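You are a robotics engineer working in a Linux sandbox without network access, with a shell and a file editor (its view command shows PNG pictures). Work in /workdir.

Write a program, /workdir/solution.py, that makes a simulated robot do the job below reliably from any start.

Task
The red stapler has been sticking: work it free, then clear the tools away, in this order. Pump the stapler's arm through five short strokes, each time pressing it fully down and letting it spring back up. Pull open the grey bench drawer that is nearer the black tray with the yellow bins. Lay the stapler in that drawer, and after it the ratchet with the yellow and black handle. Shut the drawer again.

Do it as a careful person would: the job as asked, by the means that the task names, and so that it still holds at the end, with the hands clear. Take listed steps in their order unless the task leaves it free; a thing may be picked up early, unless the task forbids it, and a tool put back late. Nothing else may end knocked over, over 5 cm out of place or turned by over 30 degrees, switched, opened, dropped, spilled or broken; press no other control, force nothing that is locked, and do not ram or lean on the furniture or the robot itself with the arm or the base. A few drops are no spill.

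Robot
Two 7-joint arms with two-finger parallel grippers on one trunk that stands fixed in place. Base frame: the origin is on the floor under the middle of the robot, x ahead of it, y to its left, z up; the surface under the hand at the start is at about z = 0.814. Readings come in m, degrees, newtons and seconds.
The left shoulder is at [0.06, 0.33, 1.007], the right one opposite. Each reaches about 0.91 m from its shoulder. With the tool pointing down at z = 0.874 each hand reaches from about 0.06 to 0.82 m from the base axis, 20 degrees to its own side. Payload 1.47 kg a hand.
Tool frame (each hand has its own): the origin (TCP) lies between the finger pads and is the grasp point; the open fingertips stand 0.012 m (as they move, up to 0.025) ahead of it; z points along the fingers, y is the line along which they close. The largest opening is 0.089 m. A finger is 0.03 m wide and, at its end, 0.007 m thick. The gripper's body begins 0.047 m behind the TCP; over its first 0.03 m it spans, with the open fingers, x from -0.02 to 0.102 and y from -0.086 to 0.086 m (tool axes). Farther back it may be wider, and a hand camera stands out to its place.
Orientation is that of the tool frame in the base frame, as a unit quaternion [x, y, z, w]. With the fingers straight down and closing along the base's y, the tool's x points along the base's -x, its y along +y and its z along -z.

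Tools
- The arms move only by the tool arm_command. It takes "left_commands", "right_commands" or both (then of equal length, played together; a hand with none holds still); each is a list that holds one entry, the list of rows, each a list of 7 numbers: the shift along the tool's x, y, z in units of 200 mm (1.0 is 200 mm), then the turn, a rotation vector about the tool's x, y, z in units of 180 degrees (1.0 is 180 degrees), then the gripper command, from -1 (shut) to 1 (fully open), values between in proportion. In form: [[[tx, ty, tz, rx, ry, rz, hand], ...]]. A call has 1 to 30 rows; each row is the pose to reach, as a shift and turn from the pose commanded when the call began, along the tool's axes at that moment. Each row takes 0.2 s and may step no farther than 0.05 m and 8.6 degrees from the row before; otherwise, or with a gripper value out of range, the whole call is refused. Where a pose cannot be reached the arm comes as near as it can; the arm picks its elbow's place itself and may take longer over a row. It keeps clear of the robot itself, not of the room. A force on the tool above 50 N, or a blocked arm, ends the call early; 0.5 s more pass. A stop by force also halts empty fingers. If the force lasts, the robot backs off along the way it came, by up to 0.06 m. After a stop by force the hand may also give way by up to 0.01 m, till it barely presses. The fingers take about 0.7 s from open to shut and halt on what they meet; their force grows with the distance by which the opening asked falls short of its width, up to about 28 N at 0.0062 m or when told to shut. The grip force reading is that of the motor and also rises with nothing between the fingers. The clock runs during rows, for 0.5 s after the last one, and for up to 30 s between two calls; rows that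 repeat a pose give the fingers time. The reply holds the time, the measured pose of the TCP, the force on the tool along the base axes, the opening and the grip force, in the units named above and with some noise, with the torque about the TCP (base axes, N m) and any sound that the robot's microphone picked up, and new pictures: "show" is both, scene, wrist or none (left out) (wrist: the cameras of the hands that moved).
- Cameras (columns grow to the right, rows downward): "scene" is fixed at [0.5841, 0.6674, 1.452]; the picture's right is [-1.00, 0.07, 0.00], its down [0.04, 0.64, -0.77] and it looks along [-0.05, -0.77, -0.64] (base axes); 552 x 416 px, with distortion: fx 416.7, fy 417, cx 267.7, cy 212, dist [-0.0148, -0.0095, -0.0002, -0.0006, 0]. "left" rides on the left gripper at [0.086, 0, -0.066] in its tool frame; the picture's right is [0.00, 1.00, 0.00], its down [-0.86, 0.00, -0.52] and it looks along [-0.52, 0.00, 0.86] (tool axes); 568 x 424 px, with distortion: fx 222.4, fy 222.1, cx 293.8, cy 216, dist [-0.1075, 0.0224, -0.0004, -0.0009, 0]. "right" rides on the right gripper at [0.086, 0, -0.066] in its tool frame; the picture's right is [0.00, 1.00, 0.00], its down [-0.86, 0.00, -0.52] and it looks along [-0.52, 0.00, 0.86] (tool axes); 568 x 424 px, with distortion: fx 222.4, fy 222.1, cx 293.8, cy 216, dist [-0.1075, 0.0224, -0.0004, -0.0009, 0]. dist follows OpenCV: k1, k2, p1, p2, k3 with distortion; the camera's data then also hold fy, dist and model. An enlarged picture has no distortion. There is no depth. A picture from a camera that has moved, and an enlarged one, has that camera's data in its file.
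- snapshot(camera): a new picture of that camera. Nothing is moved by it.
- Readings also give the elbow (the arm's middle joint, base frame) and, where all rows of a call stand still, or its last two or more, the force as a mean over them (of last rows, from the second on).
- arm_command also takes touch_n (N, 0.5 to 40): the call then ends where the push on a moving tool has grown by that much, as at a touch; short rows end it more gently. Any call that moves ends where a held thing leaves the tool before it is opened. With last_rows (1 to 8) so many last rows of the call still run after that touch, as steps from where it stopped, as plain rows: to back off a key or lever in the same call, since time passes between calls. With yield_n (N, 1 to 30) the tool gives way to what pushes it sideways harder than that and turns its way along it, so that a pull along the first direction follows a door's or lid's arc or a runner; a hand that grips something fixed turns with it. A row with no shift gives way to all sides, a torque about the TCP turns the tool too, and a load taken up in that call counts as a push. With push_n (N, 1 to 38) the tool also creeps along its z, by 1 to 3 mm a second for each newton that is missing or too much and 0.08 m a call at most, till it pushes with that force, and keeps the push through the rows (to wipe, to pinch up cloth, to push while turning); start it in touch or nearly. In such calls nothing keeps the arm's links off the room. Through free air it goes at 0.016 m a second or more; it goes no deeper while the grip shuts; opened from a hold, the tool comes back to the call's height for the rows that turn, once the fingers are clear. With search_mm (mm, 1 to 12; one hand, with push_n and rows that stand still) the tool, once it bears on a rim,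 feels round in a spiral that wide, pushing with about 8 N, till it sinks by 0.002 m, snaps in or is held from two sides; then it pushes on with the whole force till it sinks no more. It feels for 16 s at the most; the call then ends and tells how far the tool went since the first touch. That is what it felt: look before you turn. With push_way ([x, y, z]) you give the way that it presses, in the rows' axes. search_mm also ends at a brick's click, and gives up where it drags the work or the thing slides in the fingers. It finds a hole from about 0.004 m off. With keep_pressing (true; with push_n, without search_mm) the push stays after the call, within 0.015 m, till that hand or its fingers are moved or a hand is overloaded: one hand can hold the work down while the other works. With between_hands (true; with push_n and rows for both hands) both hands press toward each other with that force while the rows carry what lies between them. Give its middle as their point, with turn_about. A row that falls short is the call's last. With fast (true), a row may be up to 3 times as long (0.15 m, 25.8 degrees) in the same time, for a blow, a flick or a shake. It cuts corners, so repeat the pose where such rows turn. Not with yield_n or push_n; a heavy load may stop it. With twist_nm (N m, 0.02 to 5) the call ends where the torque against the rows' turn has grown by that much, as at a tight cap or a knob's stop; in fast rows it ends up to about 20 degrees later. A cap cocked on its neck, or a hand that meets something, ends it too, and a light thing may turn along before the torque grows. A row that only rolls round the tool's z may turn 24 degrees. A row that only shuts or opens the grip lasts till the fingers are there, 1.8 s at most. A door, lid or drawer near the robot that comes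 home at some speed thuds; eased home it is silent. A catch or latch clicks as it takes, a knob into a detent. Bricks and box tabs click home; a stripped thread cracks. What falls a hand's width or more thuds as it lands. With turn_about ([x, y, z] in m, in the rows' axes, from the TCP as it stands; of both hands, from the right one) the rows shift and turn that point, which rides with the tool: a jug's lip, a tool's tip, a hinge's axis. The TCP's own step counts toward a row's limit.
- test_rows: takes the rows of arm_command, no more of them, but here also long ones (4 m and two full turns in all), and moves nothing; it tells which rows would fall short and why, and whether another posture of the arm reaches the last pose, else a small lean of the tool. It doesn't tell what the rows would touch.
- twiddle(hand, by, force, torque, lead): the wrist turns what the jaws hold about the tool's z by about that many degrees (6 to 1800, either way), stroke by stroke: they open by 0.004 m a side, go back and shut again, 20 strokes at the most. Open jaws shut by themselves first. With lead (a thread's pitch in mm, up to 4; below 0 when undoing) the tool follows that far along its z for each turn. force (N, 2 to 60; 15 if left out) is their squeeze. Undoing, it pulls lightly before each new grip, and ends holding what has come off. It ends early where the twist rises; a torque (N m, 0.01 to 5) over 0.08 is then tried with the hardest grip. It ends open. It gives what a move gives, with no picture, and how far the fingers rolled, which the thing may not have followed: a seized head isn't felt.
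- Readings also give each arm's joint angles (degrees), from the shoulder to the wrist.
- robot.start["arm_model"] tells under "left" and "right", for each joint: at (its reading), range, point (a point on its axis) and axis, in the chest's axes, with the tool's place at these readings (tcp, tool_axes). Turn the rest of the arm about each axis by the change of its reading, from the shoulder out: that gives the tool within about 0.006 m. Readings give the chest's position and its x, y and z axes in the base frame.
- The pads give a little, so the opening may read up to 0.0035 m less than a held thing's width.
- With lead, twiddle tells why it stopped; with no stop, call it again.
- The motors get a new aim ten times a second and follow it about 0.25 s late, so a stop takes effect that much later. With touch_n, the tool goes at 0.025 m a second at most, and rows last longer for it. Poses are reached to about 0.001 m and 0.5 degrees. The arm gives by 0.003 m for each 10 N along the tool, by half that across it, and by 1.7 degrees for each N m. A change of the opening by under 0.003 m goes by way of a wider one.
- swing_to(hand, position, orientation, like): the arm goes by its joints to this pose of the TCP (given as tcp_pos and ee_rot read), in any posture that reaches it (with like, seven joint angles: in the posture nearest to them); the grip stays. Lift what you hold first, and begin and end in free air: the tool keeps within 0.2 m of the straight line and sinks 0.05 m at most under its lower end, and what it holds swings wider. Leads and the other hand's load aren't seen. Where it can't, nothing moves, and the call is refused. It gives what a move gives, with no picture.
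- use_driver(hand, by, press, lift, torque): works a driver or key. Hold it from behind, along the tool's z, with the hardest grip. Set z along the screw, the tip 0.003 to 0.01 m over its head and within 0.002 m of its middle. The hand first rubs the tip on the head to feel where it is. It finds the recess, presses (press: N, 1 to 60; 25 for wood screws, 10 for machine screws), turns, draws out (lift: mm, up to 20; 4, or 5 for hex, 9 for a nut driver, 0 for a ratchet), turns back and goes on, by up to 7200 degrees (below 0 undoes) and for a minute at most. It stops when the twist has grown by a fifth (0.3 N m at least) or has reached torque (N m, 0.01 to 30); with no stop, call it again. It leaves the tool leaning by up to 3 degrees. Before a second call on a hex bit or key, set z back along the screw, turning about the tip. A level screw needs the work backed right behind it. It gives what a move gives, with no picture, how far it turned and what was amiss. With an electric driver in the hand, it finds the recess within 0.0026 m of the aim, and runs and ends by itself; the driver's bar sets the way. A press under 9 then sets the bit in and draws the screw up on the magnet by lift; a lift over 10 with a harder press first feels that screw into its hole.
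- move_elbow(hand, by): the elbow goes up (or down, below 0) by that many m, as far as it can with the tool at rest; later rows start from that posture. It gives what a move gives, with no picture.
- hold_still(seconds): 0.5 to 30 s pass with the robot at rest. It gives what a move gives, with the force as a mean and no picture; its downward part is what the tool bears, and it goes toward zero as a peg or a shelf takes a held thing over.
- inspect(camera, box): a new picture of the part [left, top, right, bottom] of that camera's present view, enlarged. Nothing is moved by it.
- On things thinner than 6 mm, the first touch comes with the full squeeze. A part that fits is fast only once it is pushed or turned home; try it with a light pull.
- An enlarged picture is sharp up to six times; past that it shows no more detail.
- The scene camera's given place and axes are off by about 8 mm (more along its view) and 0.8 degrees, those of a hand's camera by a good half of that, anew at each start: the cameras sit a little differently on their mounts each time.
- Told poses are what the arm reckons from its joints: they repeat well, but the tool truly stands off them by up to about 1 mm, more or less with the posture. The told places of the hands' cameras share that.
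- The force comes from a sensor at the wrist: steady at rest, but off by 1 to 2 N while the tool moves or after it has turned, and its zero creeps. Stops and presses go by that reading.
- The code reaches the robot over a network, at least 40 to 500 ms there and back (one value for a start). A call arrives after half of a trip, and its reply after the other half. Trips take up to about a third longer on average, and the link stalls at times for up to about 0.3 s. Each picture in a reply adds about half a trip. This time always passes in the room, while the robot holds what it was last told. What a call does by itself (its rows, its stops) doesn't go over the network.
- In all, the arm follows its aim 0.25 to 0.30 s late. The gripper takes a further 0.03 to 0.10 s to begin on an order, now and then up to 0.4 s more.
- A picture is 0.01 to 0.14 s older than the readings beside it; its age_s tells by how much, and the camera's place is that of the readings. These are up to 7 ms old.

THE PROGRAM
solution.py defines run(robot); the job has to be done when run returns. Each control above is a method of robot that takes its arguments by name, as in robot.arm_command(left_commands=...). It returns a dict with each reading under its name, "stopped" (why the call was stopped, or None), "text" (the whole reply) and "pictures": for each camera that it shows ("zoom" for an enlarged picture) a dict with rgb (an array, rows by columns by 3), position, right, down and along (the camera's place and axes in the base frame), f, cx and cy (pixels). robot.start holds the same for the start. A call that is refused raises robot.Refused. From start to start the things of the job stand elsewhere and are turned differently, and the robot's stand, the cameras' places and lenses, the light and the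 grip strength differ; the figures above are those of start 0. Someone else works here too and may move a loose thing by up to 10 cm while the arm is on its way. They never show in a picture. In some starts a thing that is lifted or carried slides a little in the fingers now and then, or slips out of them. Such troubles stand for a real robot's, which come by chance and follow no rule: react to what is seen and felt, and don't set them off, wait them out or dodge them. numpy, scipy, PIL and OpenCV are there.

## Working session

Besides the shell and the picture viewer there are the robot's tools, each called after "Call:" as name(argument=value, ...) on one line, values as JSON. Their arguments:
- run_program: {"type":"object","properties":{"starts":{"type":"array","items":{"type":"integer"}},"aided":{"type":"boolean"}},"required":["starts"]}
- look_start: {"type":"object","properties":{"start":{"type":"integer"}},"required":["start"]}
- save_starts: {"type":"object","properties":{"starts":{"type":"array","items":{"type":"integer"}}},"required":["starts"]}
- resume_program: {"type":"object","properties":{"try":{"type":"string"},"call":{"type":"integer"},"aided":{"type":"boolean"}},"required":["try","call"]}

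Start 0 reads:
t: 0.0
left_tcp_pos: [0.3788, 0.0985, 1.1288]
left_ee_rot: [0.0, 1.0, 0.0, 0.0]
left_force: [0.0, 0.0, 0.0]
left_wrist_torque: [0.0, 0.0, 0.0]
left_grip_width: 0.0888
left_gripper_force: 0.1
left_joint angles: [50.3, -15.5, -11.8, 106.0, -3.1, 89.2, -141.1]
left_elbow: [0.0501, 0.359, 1.303]
right_tcp_pos: [0.3385, -0.618, 1.0827]
right_ee_rot: [0.0, 1.0, 0.0, 0.001]
right_force: [0.0, 0.0, 0.0]
right_wrist_torque: [0.0, 0.0, 0.0]
right_grip_width: 0.0888
right_gripper_force: 0.1
right_joint angles: [-33.8, -15.4, -10.4, 113.6, -2.7, 81.5, 136.5]
right_elbow: [0.0319, -0.322, 1.3029]
chest position: [0.0, -0.0001, 1.007]
chest axes: [[1.0, 0.0002, 0.0], [-0.0002, 1.0, 0.0], [0.0, 0.0, 1.0]]
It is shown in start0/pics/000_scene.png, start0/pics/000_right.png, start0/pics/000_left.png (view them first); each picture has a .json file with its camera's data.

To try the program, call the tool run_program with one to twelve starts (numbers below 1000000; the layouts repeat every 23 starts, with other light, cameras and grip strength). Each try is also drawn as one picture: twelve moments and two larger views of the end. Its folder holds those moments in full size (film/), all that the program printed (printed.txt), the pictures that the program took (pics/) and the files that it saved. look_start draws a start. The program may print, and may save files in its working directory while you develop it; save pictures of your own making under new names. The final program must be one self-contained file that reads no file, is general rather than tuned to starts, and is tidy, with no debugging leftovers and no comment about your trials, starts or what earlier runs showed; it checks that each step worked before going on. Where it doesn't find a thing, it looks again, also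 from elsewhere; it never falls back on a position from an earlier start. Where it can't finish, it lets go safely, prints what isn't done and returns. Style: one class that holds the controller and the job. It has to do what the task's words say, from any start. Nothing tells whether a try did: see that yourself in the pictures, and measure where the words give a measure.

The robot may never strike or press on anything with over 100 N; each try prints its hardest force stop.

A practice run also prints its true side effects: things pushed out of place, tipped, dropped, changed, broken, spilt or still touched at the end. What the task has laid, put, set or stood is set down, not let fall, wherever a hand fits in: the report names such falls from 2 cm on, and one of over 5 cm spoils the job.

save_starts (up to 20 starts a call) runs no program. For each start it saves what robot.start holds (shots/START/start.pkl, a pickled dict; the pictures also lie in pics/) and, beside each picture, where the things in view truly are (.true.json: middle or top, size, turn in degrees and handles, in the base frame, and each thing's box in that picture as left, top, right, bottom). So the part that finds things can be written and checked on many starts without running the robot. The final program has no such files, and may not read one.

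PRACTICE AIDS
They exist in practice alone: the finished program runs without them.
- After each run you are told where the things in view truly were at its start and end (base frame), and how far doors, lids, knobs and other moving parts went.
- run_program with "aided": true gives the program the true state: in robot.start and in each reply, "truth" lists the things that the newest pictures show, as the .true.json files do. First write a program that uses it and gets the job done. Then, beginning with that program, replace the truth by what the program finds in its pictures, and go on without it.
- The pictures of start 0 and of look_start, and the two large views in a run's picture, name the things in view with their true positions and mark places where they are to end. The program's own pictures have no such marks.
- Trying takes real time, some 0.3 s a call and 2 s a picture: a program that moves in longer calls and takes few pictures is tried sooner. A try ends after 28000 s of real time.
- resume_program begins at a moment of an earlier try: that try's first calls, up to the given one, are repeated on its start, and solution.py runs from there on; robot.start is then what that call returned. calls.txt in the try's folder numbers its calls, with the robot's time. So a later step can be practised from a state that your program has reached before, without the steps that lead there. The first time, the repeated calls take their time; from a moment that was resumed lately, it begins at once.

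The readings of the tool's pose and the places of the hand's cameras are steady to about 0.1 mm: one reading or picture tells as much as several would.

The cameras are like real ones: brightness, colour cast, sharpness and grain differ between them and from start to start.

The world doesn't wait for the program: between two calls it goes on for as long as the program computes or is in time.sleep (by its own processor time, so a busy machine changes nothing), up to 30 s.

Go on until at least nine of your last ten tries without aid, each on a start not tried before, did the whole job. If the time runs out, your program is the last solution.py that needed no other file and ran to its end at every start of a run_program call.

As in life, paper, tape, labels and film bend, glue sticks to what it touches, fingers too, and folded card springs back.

```bash
cd /workdir; ls -laR . | head -50; cat start0/pics/*.json; nproc; free -g; python3 -c "import cv2, scipy, numpy, sys; print(cv2.__version__, scipy.__version__, numpy.__version__, sys.version)"; pip list 2>/dev/null
```

```text
.:
total 16
drwxr-xr-x  4 agent agent 4096 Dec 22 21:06 .
drwxr-xr-x 22 root  root  4096 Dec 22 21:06 ..
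drwxr-xr-x  2 agent agent 4096 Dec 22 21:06 pics
drwxr-xr-x  3 agent agent 4096 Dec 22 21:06 start0

./pics:
total 8
drwxr-xr-x 2 agent agent 4096 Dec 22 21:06 .
drwxr-xr-x 4 agent agent 4096 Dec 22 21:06 ..

./start0:
total 12
drwxr-xr-x 3 agent agent 4096 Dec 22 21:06 .
drwxr-xr-x 4 agent agent 4096 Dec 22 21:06 ..
drwxr-xr-x 2 agent agent 4096 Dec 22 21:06 pics

./start0/pics:
total 1116
drwxr-xr-x 2 agent agent   4096 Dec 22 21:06 .
drwxr-xr-x 3 agent agent   4096 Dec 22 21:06 ..
-rw-r--r-- 1 agent agent    275 Jan  1  1970 000_left.json
-rw-r--r-- 1 agent agent 366245 Jan  1  1970 000_left.png
-rw-r--r-- 1 agent agent    272 Jan  1  1970 000_right.json
-rw-r--r-- 1 agent agent 357682 Jan  1  1970 000_right.png
-rw-r--r-- 1 agent agent    276 Jan  1  1970 000_scene.json
-rw-r--r-- 1 agent agent 391562 Jan  1  1970 000_scene.png
{"position": [0.2926, 0.0985, 1.1947], "right": [-0.001, 1.0, -0.0007], "down": [0.8562, 0.0012, 0.5167], "along": [0.5167, -0.0001, -0.8562], "f": 222.4, "cx": 293.8, "cy": 216.0, "fy": 222.1, "dist": [-0.1075, 0.0224, -0.0004, -0.0009, 0], "model": "radial", "age_s": 0.04}{"position": [0.252, -0.6178, 1.1486], "right": [-0.0006, 1.0, 0.0], "down": [0.8555, 0.0006, 0.5178], "along": [0.5178, 0.0004, -0.8555], "f": 222.4, "cx": 293.8, "cy": 216.0, "fy": 222.1, "dist": [-0.1075, 0.0224, -0.0004, -0.0009, 0], "model": "radial", "age_s": 0.038}{"position": [0.5841, 0.6674, 1.452], "right": [-0.9978, 0.0658, 0.0], "down": [0.042, 0.6371, -0.7696], "along": [-0.0506, -0.768, -0.6385], "f": 416.7, "cx": 267.7, "cy": 212.0, "fy": 417.0, "dist": [-0.0148, -0.0095, -0.0002, -0.0006, 0], "model": "radial", "age_s": 0.048}2
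               total        used        free      shared  buff/cache   available
Mem:               3           0           3           0           0           3
Swap:              0           0           0
4.12.0 1.16.1 2.3.5 3.13.15 (main, Aug  5 2026, 12:25:43) [GCC 15.3.0]
```

View /workdir/start0/pics/000_scene.png

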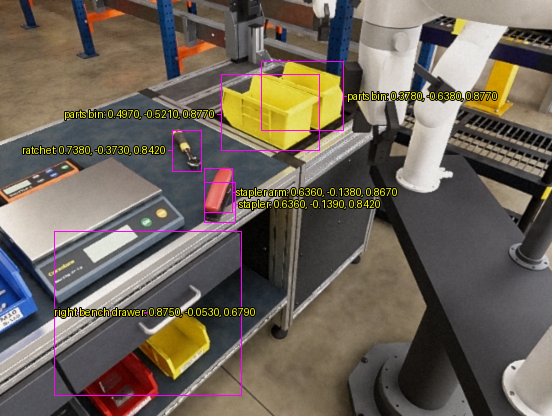

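View /workdir/start0/pics/000_right.png

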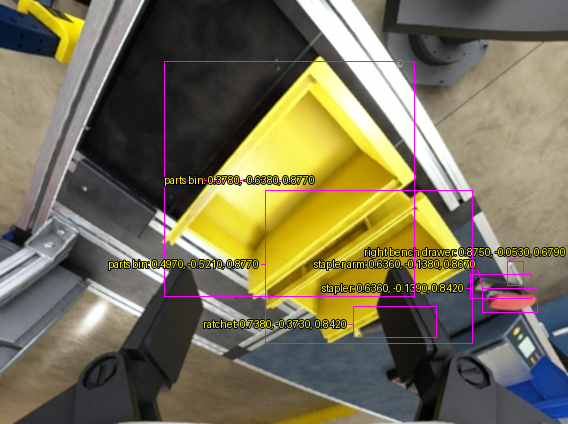

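View /workdir/start0/pics/000_left.png

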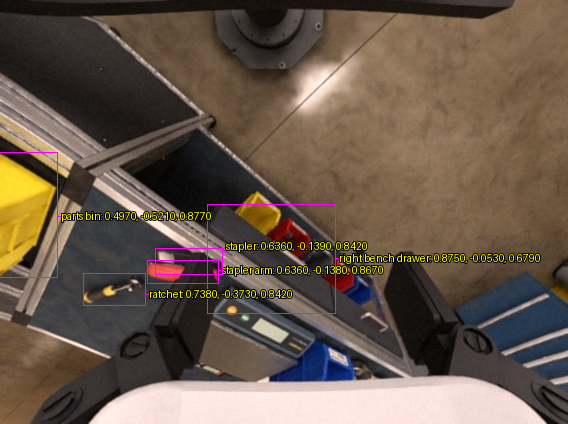

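Call:
save_starts(starts=[0,1,2,3,4,5,6,7,8,9,10,11,12,13,14,15,16,17,18,19])

```text
shots/0: start.pkl, pics/000_scene.true.json, pics/000_right.true.json, pics/000_left.true.json
shots/1: start.pkl, pics/000_scene.true.json, pics/000_right.true.json, pics/000_left.true.json
shots/2: start.pkl, pics/000_scene.true.json, pics/000_right.true.json, pics/000_left.true.json
shots/3: start.pkl, pics/000_scene.true.json, pics/000_right.true.json, pics/000_left.true.json
shots/4: start.pkl, pics/000_scene.true.json, pics/000_right.true.json, pics/000_left.true.json
shots/5: start.pkl, pics/000_scene.true.json, pics/000_right.true.json, pics/000_left.true.json
shots/6: start.pkl, pics/000_scene.true.json, pics/000_right.true.json, pics/000_left.true.json
shots/7: start.pkl, pics/000_scene.true.json, pics/000_right.true.json, pics/000_left.true.json
shots/8: start.pkl, pics/000_scene.true.json, pics/000_right.true.json, pics/000_left.true.json
shots/9: start.pkl, pics/000_scene.true.json, pics/000_right.true.json, pics/000_left.true.json
shots/10: start.pkl, pics/000_scene.true.json, pics/000_right.true.json, pics/000_left.true.json
shots/11: start.pkl, pics/000_scene.true.json, pics/000_right.true.json, pics/000_left.true.json
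shots/12: start.pkl, pics/000_scene.true.json, pics/000_right.true.json, pics/000_left.true.json
shots/13: start.pkl, pics/000_scene.true.json, pics/000_right.true.json, pics/000_left.true.json
shots/14: start.pkl, pics/000_scene.true.json, pics/000_right.true.json, pics/000_left.true.json
shots/15: start.pkl, pics/000_scene.true.json, pics/000_right.true.json, pics/000_left.true.json
shots/16: start.pkl, pics/000_scene.true.json, pics/000_right.true.json, pics/000_left.true.json
shots/17: start.pkl, pics/000_scene.true.json, pics/000_right.true.json, pics/000_left.true.json
shots/18: start.pkl, pics/000_scene.true.json, pics/000_right.true.json, pics/000_left.true.json
shots/19: start.pkl, pics/000_scene.true.json, pics/000_right.true.json, pics/000_left.true.json
```

```bash
cd /workdir; ls -R shots | head -40; cat shots/0/pics/*.true.json
```

```text
shots:
0
1
10
11
12
13
14
15
16
17
18
19
2
3
4
5
6
7
8
9

shots/0:
pics
start.pkl

shots/0/pics:
000_left.json
000_left.png
000_left.true.json
000_right.json
000_right.png
000_right.true.json
000_scene.json
000_scene.png
000_scene.true.json

shots/1:
pics
start.pkl
{"time_s": 0.0, "things": [{"name": "stapler arm", "centre": [0.636, -0.138, 0.867], "handles": [[0.626, -0.178, 0.882]], "moves": "turns", "axis": [0.97, -0.26, 0.0], "pivot": [0.651, -0.082, 0.85], "now": -0.0, "shut_open": [0.0, 9.0], "box": [147, 260, 218, 283]}, {"name": "right bench drawer", "centre": [0.875, -0.053, 0.679], "handles": [[0.733, 0.089, 0.7]], "moves": "slides", "axis": [-0.71, 0.71, 0.0], "now": 0.0, "shut_open": [0.0, 0.36], "box": [207, 204, 335, 313]}, {"name": "stapler", "centre": [0.636, -0.139, 0.842], "size": [0.15, 0.038, 0.032], "yaw": 75.0, "tilt": 0, "foot_top_z": [0.826, 0.858], "box": [155, 248, 222, 274]}, {"name": "ratchet",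 "centre": [0.738, -0.373, 0.842], "size": [0.199, 0.034, 0.032], "yaw": 112.0, "tilt": 0, "foot_top_z": [0.826, 0.858], "handles": [[0.758, -0.422, 0.838]], "box": [83, 273, 145, 305]}, {"name": "parts bin", "centre": [0.378, -0.638, 0.877], "size": [0.142, 0.269, 0.127], "yaw": -134.0, "tilt": 0, "foot_top_z": [0.814, 0.941]}, {"name": "parts bin", "centre": [0.497, -0.521, 0.877], "size": [0.142, 0.269, 0.127], "yaw": -135.0, "tilt": 0, "foot_top_z": [0.814, 0.941], "box": [-1, 152, 57, 277]}]}{"time_s": 0.0, "things": [{"name": "stapler arm", "centre": [0.636, -0.138, 0.867], "handles": [[0.626, -0.178, 0.882]], "moves": "turns", "axis": [0.97, -0.26, 0.0], "pivot": [0.651, -0.082, 0.85], "now": -0.0, "shut_open": [0.0, 9.0], "box": [482, 288, 537, 312]}, {"name": "right bench drawer", "centre": [0.875, -0.053, 0.679], "handles": [[0.733, 0.089, 0.7]], "moves": "slides", "axis": [-0.71, 0.71, 0.0], "now": 0.0, "shut_open": [0.0, 0.36], "box": [507, 261, 523, 285]}, {"name": "stapler", "centre": [0.636, -0.139, 0.842], "size": [0.15, 0.038, 0.032], "yaw": 75.0, "tilt": 0, "foot_top_z": [0.826, 0.858], "box": [470, 274, 531, 298]}, {"name": "ratchet", "centre": [0.738, -0.373, 0.842], "size": [0.199, 0.034, 0.032], "yaw": 112.0, "tilt": 0, "foot_top_z": [0.826, 0.858], "handles": [[0.758, -0.422, 0.838]], "box": [353, 306, 436, 337]}, {"name": "parts bin", "centre": [0.378, -0.638, 0.877], "size": [0.142, 0.269, 0.127], "yaw": -134.0, "tilt": 0, "foot_top_z": [0.814, 0.941], "box": [164, 61, 414, 296]}, {"name": "parts bin", "centre": [0.497, -0.521, 0.877], "size": [0.142, 0.269, 0.127], "yaw": -135.0, "tilt": 0, "foot_top_z": [0.814, 0.941], "box": [265, 190, 472, 343]}]}{"time_s": 0.0, "things": [{"name": "stapler arm", "centre": [0.636, -0.138, 0.867], "handles": [[0.626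, -0.178, 0.882]], "moves": "turns", "axis": [0.97, -0.26, 0.0], "pivot": [0.651, -0.082, 0.85], "now": -0.0, "shut_open": [0.0, 9.0], "box": [204, 168, 232, 212]}, {"name": "right bench drawer", "centre": [0.875, -0.053, 0.679], "handles": [[0.733, 0.089, 0.7]], "moves": "slides", "axis": [-0.71, 0.71, 0.0], "now": 0.0, "shut_open": [0.0, 0.36], "box": [54, 231, 241, 395]}, {"name": "stapler", "centre": [0.636, -0.139, 0.842], "size": [0.15, 0.038, 0.032], "yaw": 75.0, "tilt": 0, "foot_top_z": [0.826, 0.858], "box": [204, 182, 235, 222]}, {"name": "ratchet", "centre": [0.738, -0.373, 0.842], "size": [0.199, 0.034, 0.032], "yaw": 112.0, "tilt": 0, "foot_top_z": [0.826, 0.858], "handles": [[0.758, -0.422, 0.838]], "box": [172, 130, 201, 171]}, {"name": "parts bin", "centre": [0.378, -0.638, 0.877], "size": [0.142, 0.269, 0.127], "yaw": -134.0, "tilt": 0, "foot_top_z": [0.814, 0.941], "box": [261, 61, 343, 130]}, {"name": "parts bin", "centre": [0.497, -0.521, 0.877], "size": [0.142, 0.269, 0.127], "yaw": -135.0, "tilt": 0, "foot_top_z": [0.814, 0.941], "box": [221, 74, 319, 150]}]}
```

Call:
save_starts(starts=[20,21,22,23,24,25,26,27])

```text
shots/20: start.pkl, pics/000_scene.true.json, pics/000_right.true.json, pics/000_left.true.json
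shots/21: start.pkl, pics/000_scene.true.json, pics/000_right.true.json, pics/000_left.true.json
shots/22: start.pkl, pics/000_scene.true.json, pics/000_right.true.json, pics/000_left.true.json
shots/23: start.pkl, pics/000_scene.true.json, pics/000_right.true.json, pics/000_left.true.json
shots/24: start.pkl, pics/000_scene.true.json, pics/000_right.true.json, pics/000_left.true.json
shots/25: start.pkl, pics/000_scene.true.json, pics/000_right.true.json, pics/000_left.true.json
shots/26: start.pkl, pics/000_scene.true.json, pics/000_right.true.json, pics/000_left.true.json
shots/27: start.pkl, pics/000_scene.true.json, pics/000_right.true.json, pics/000_left.true.json
```

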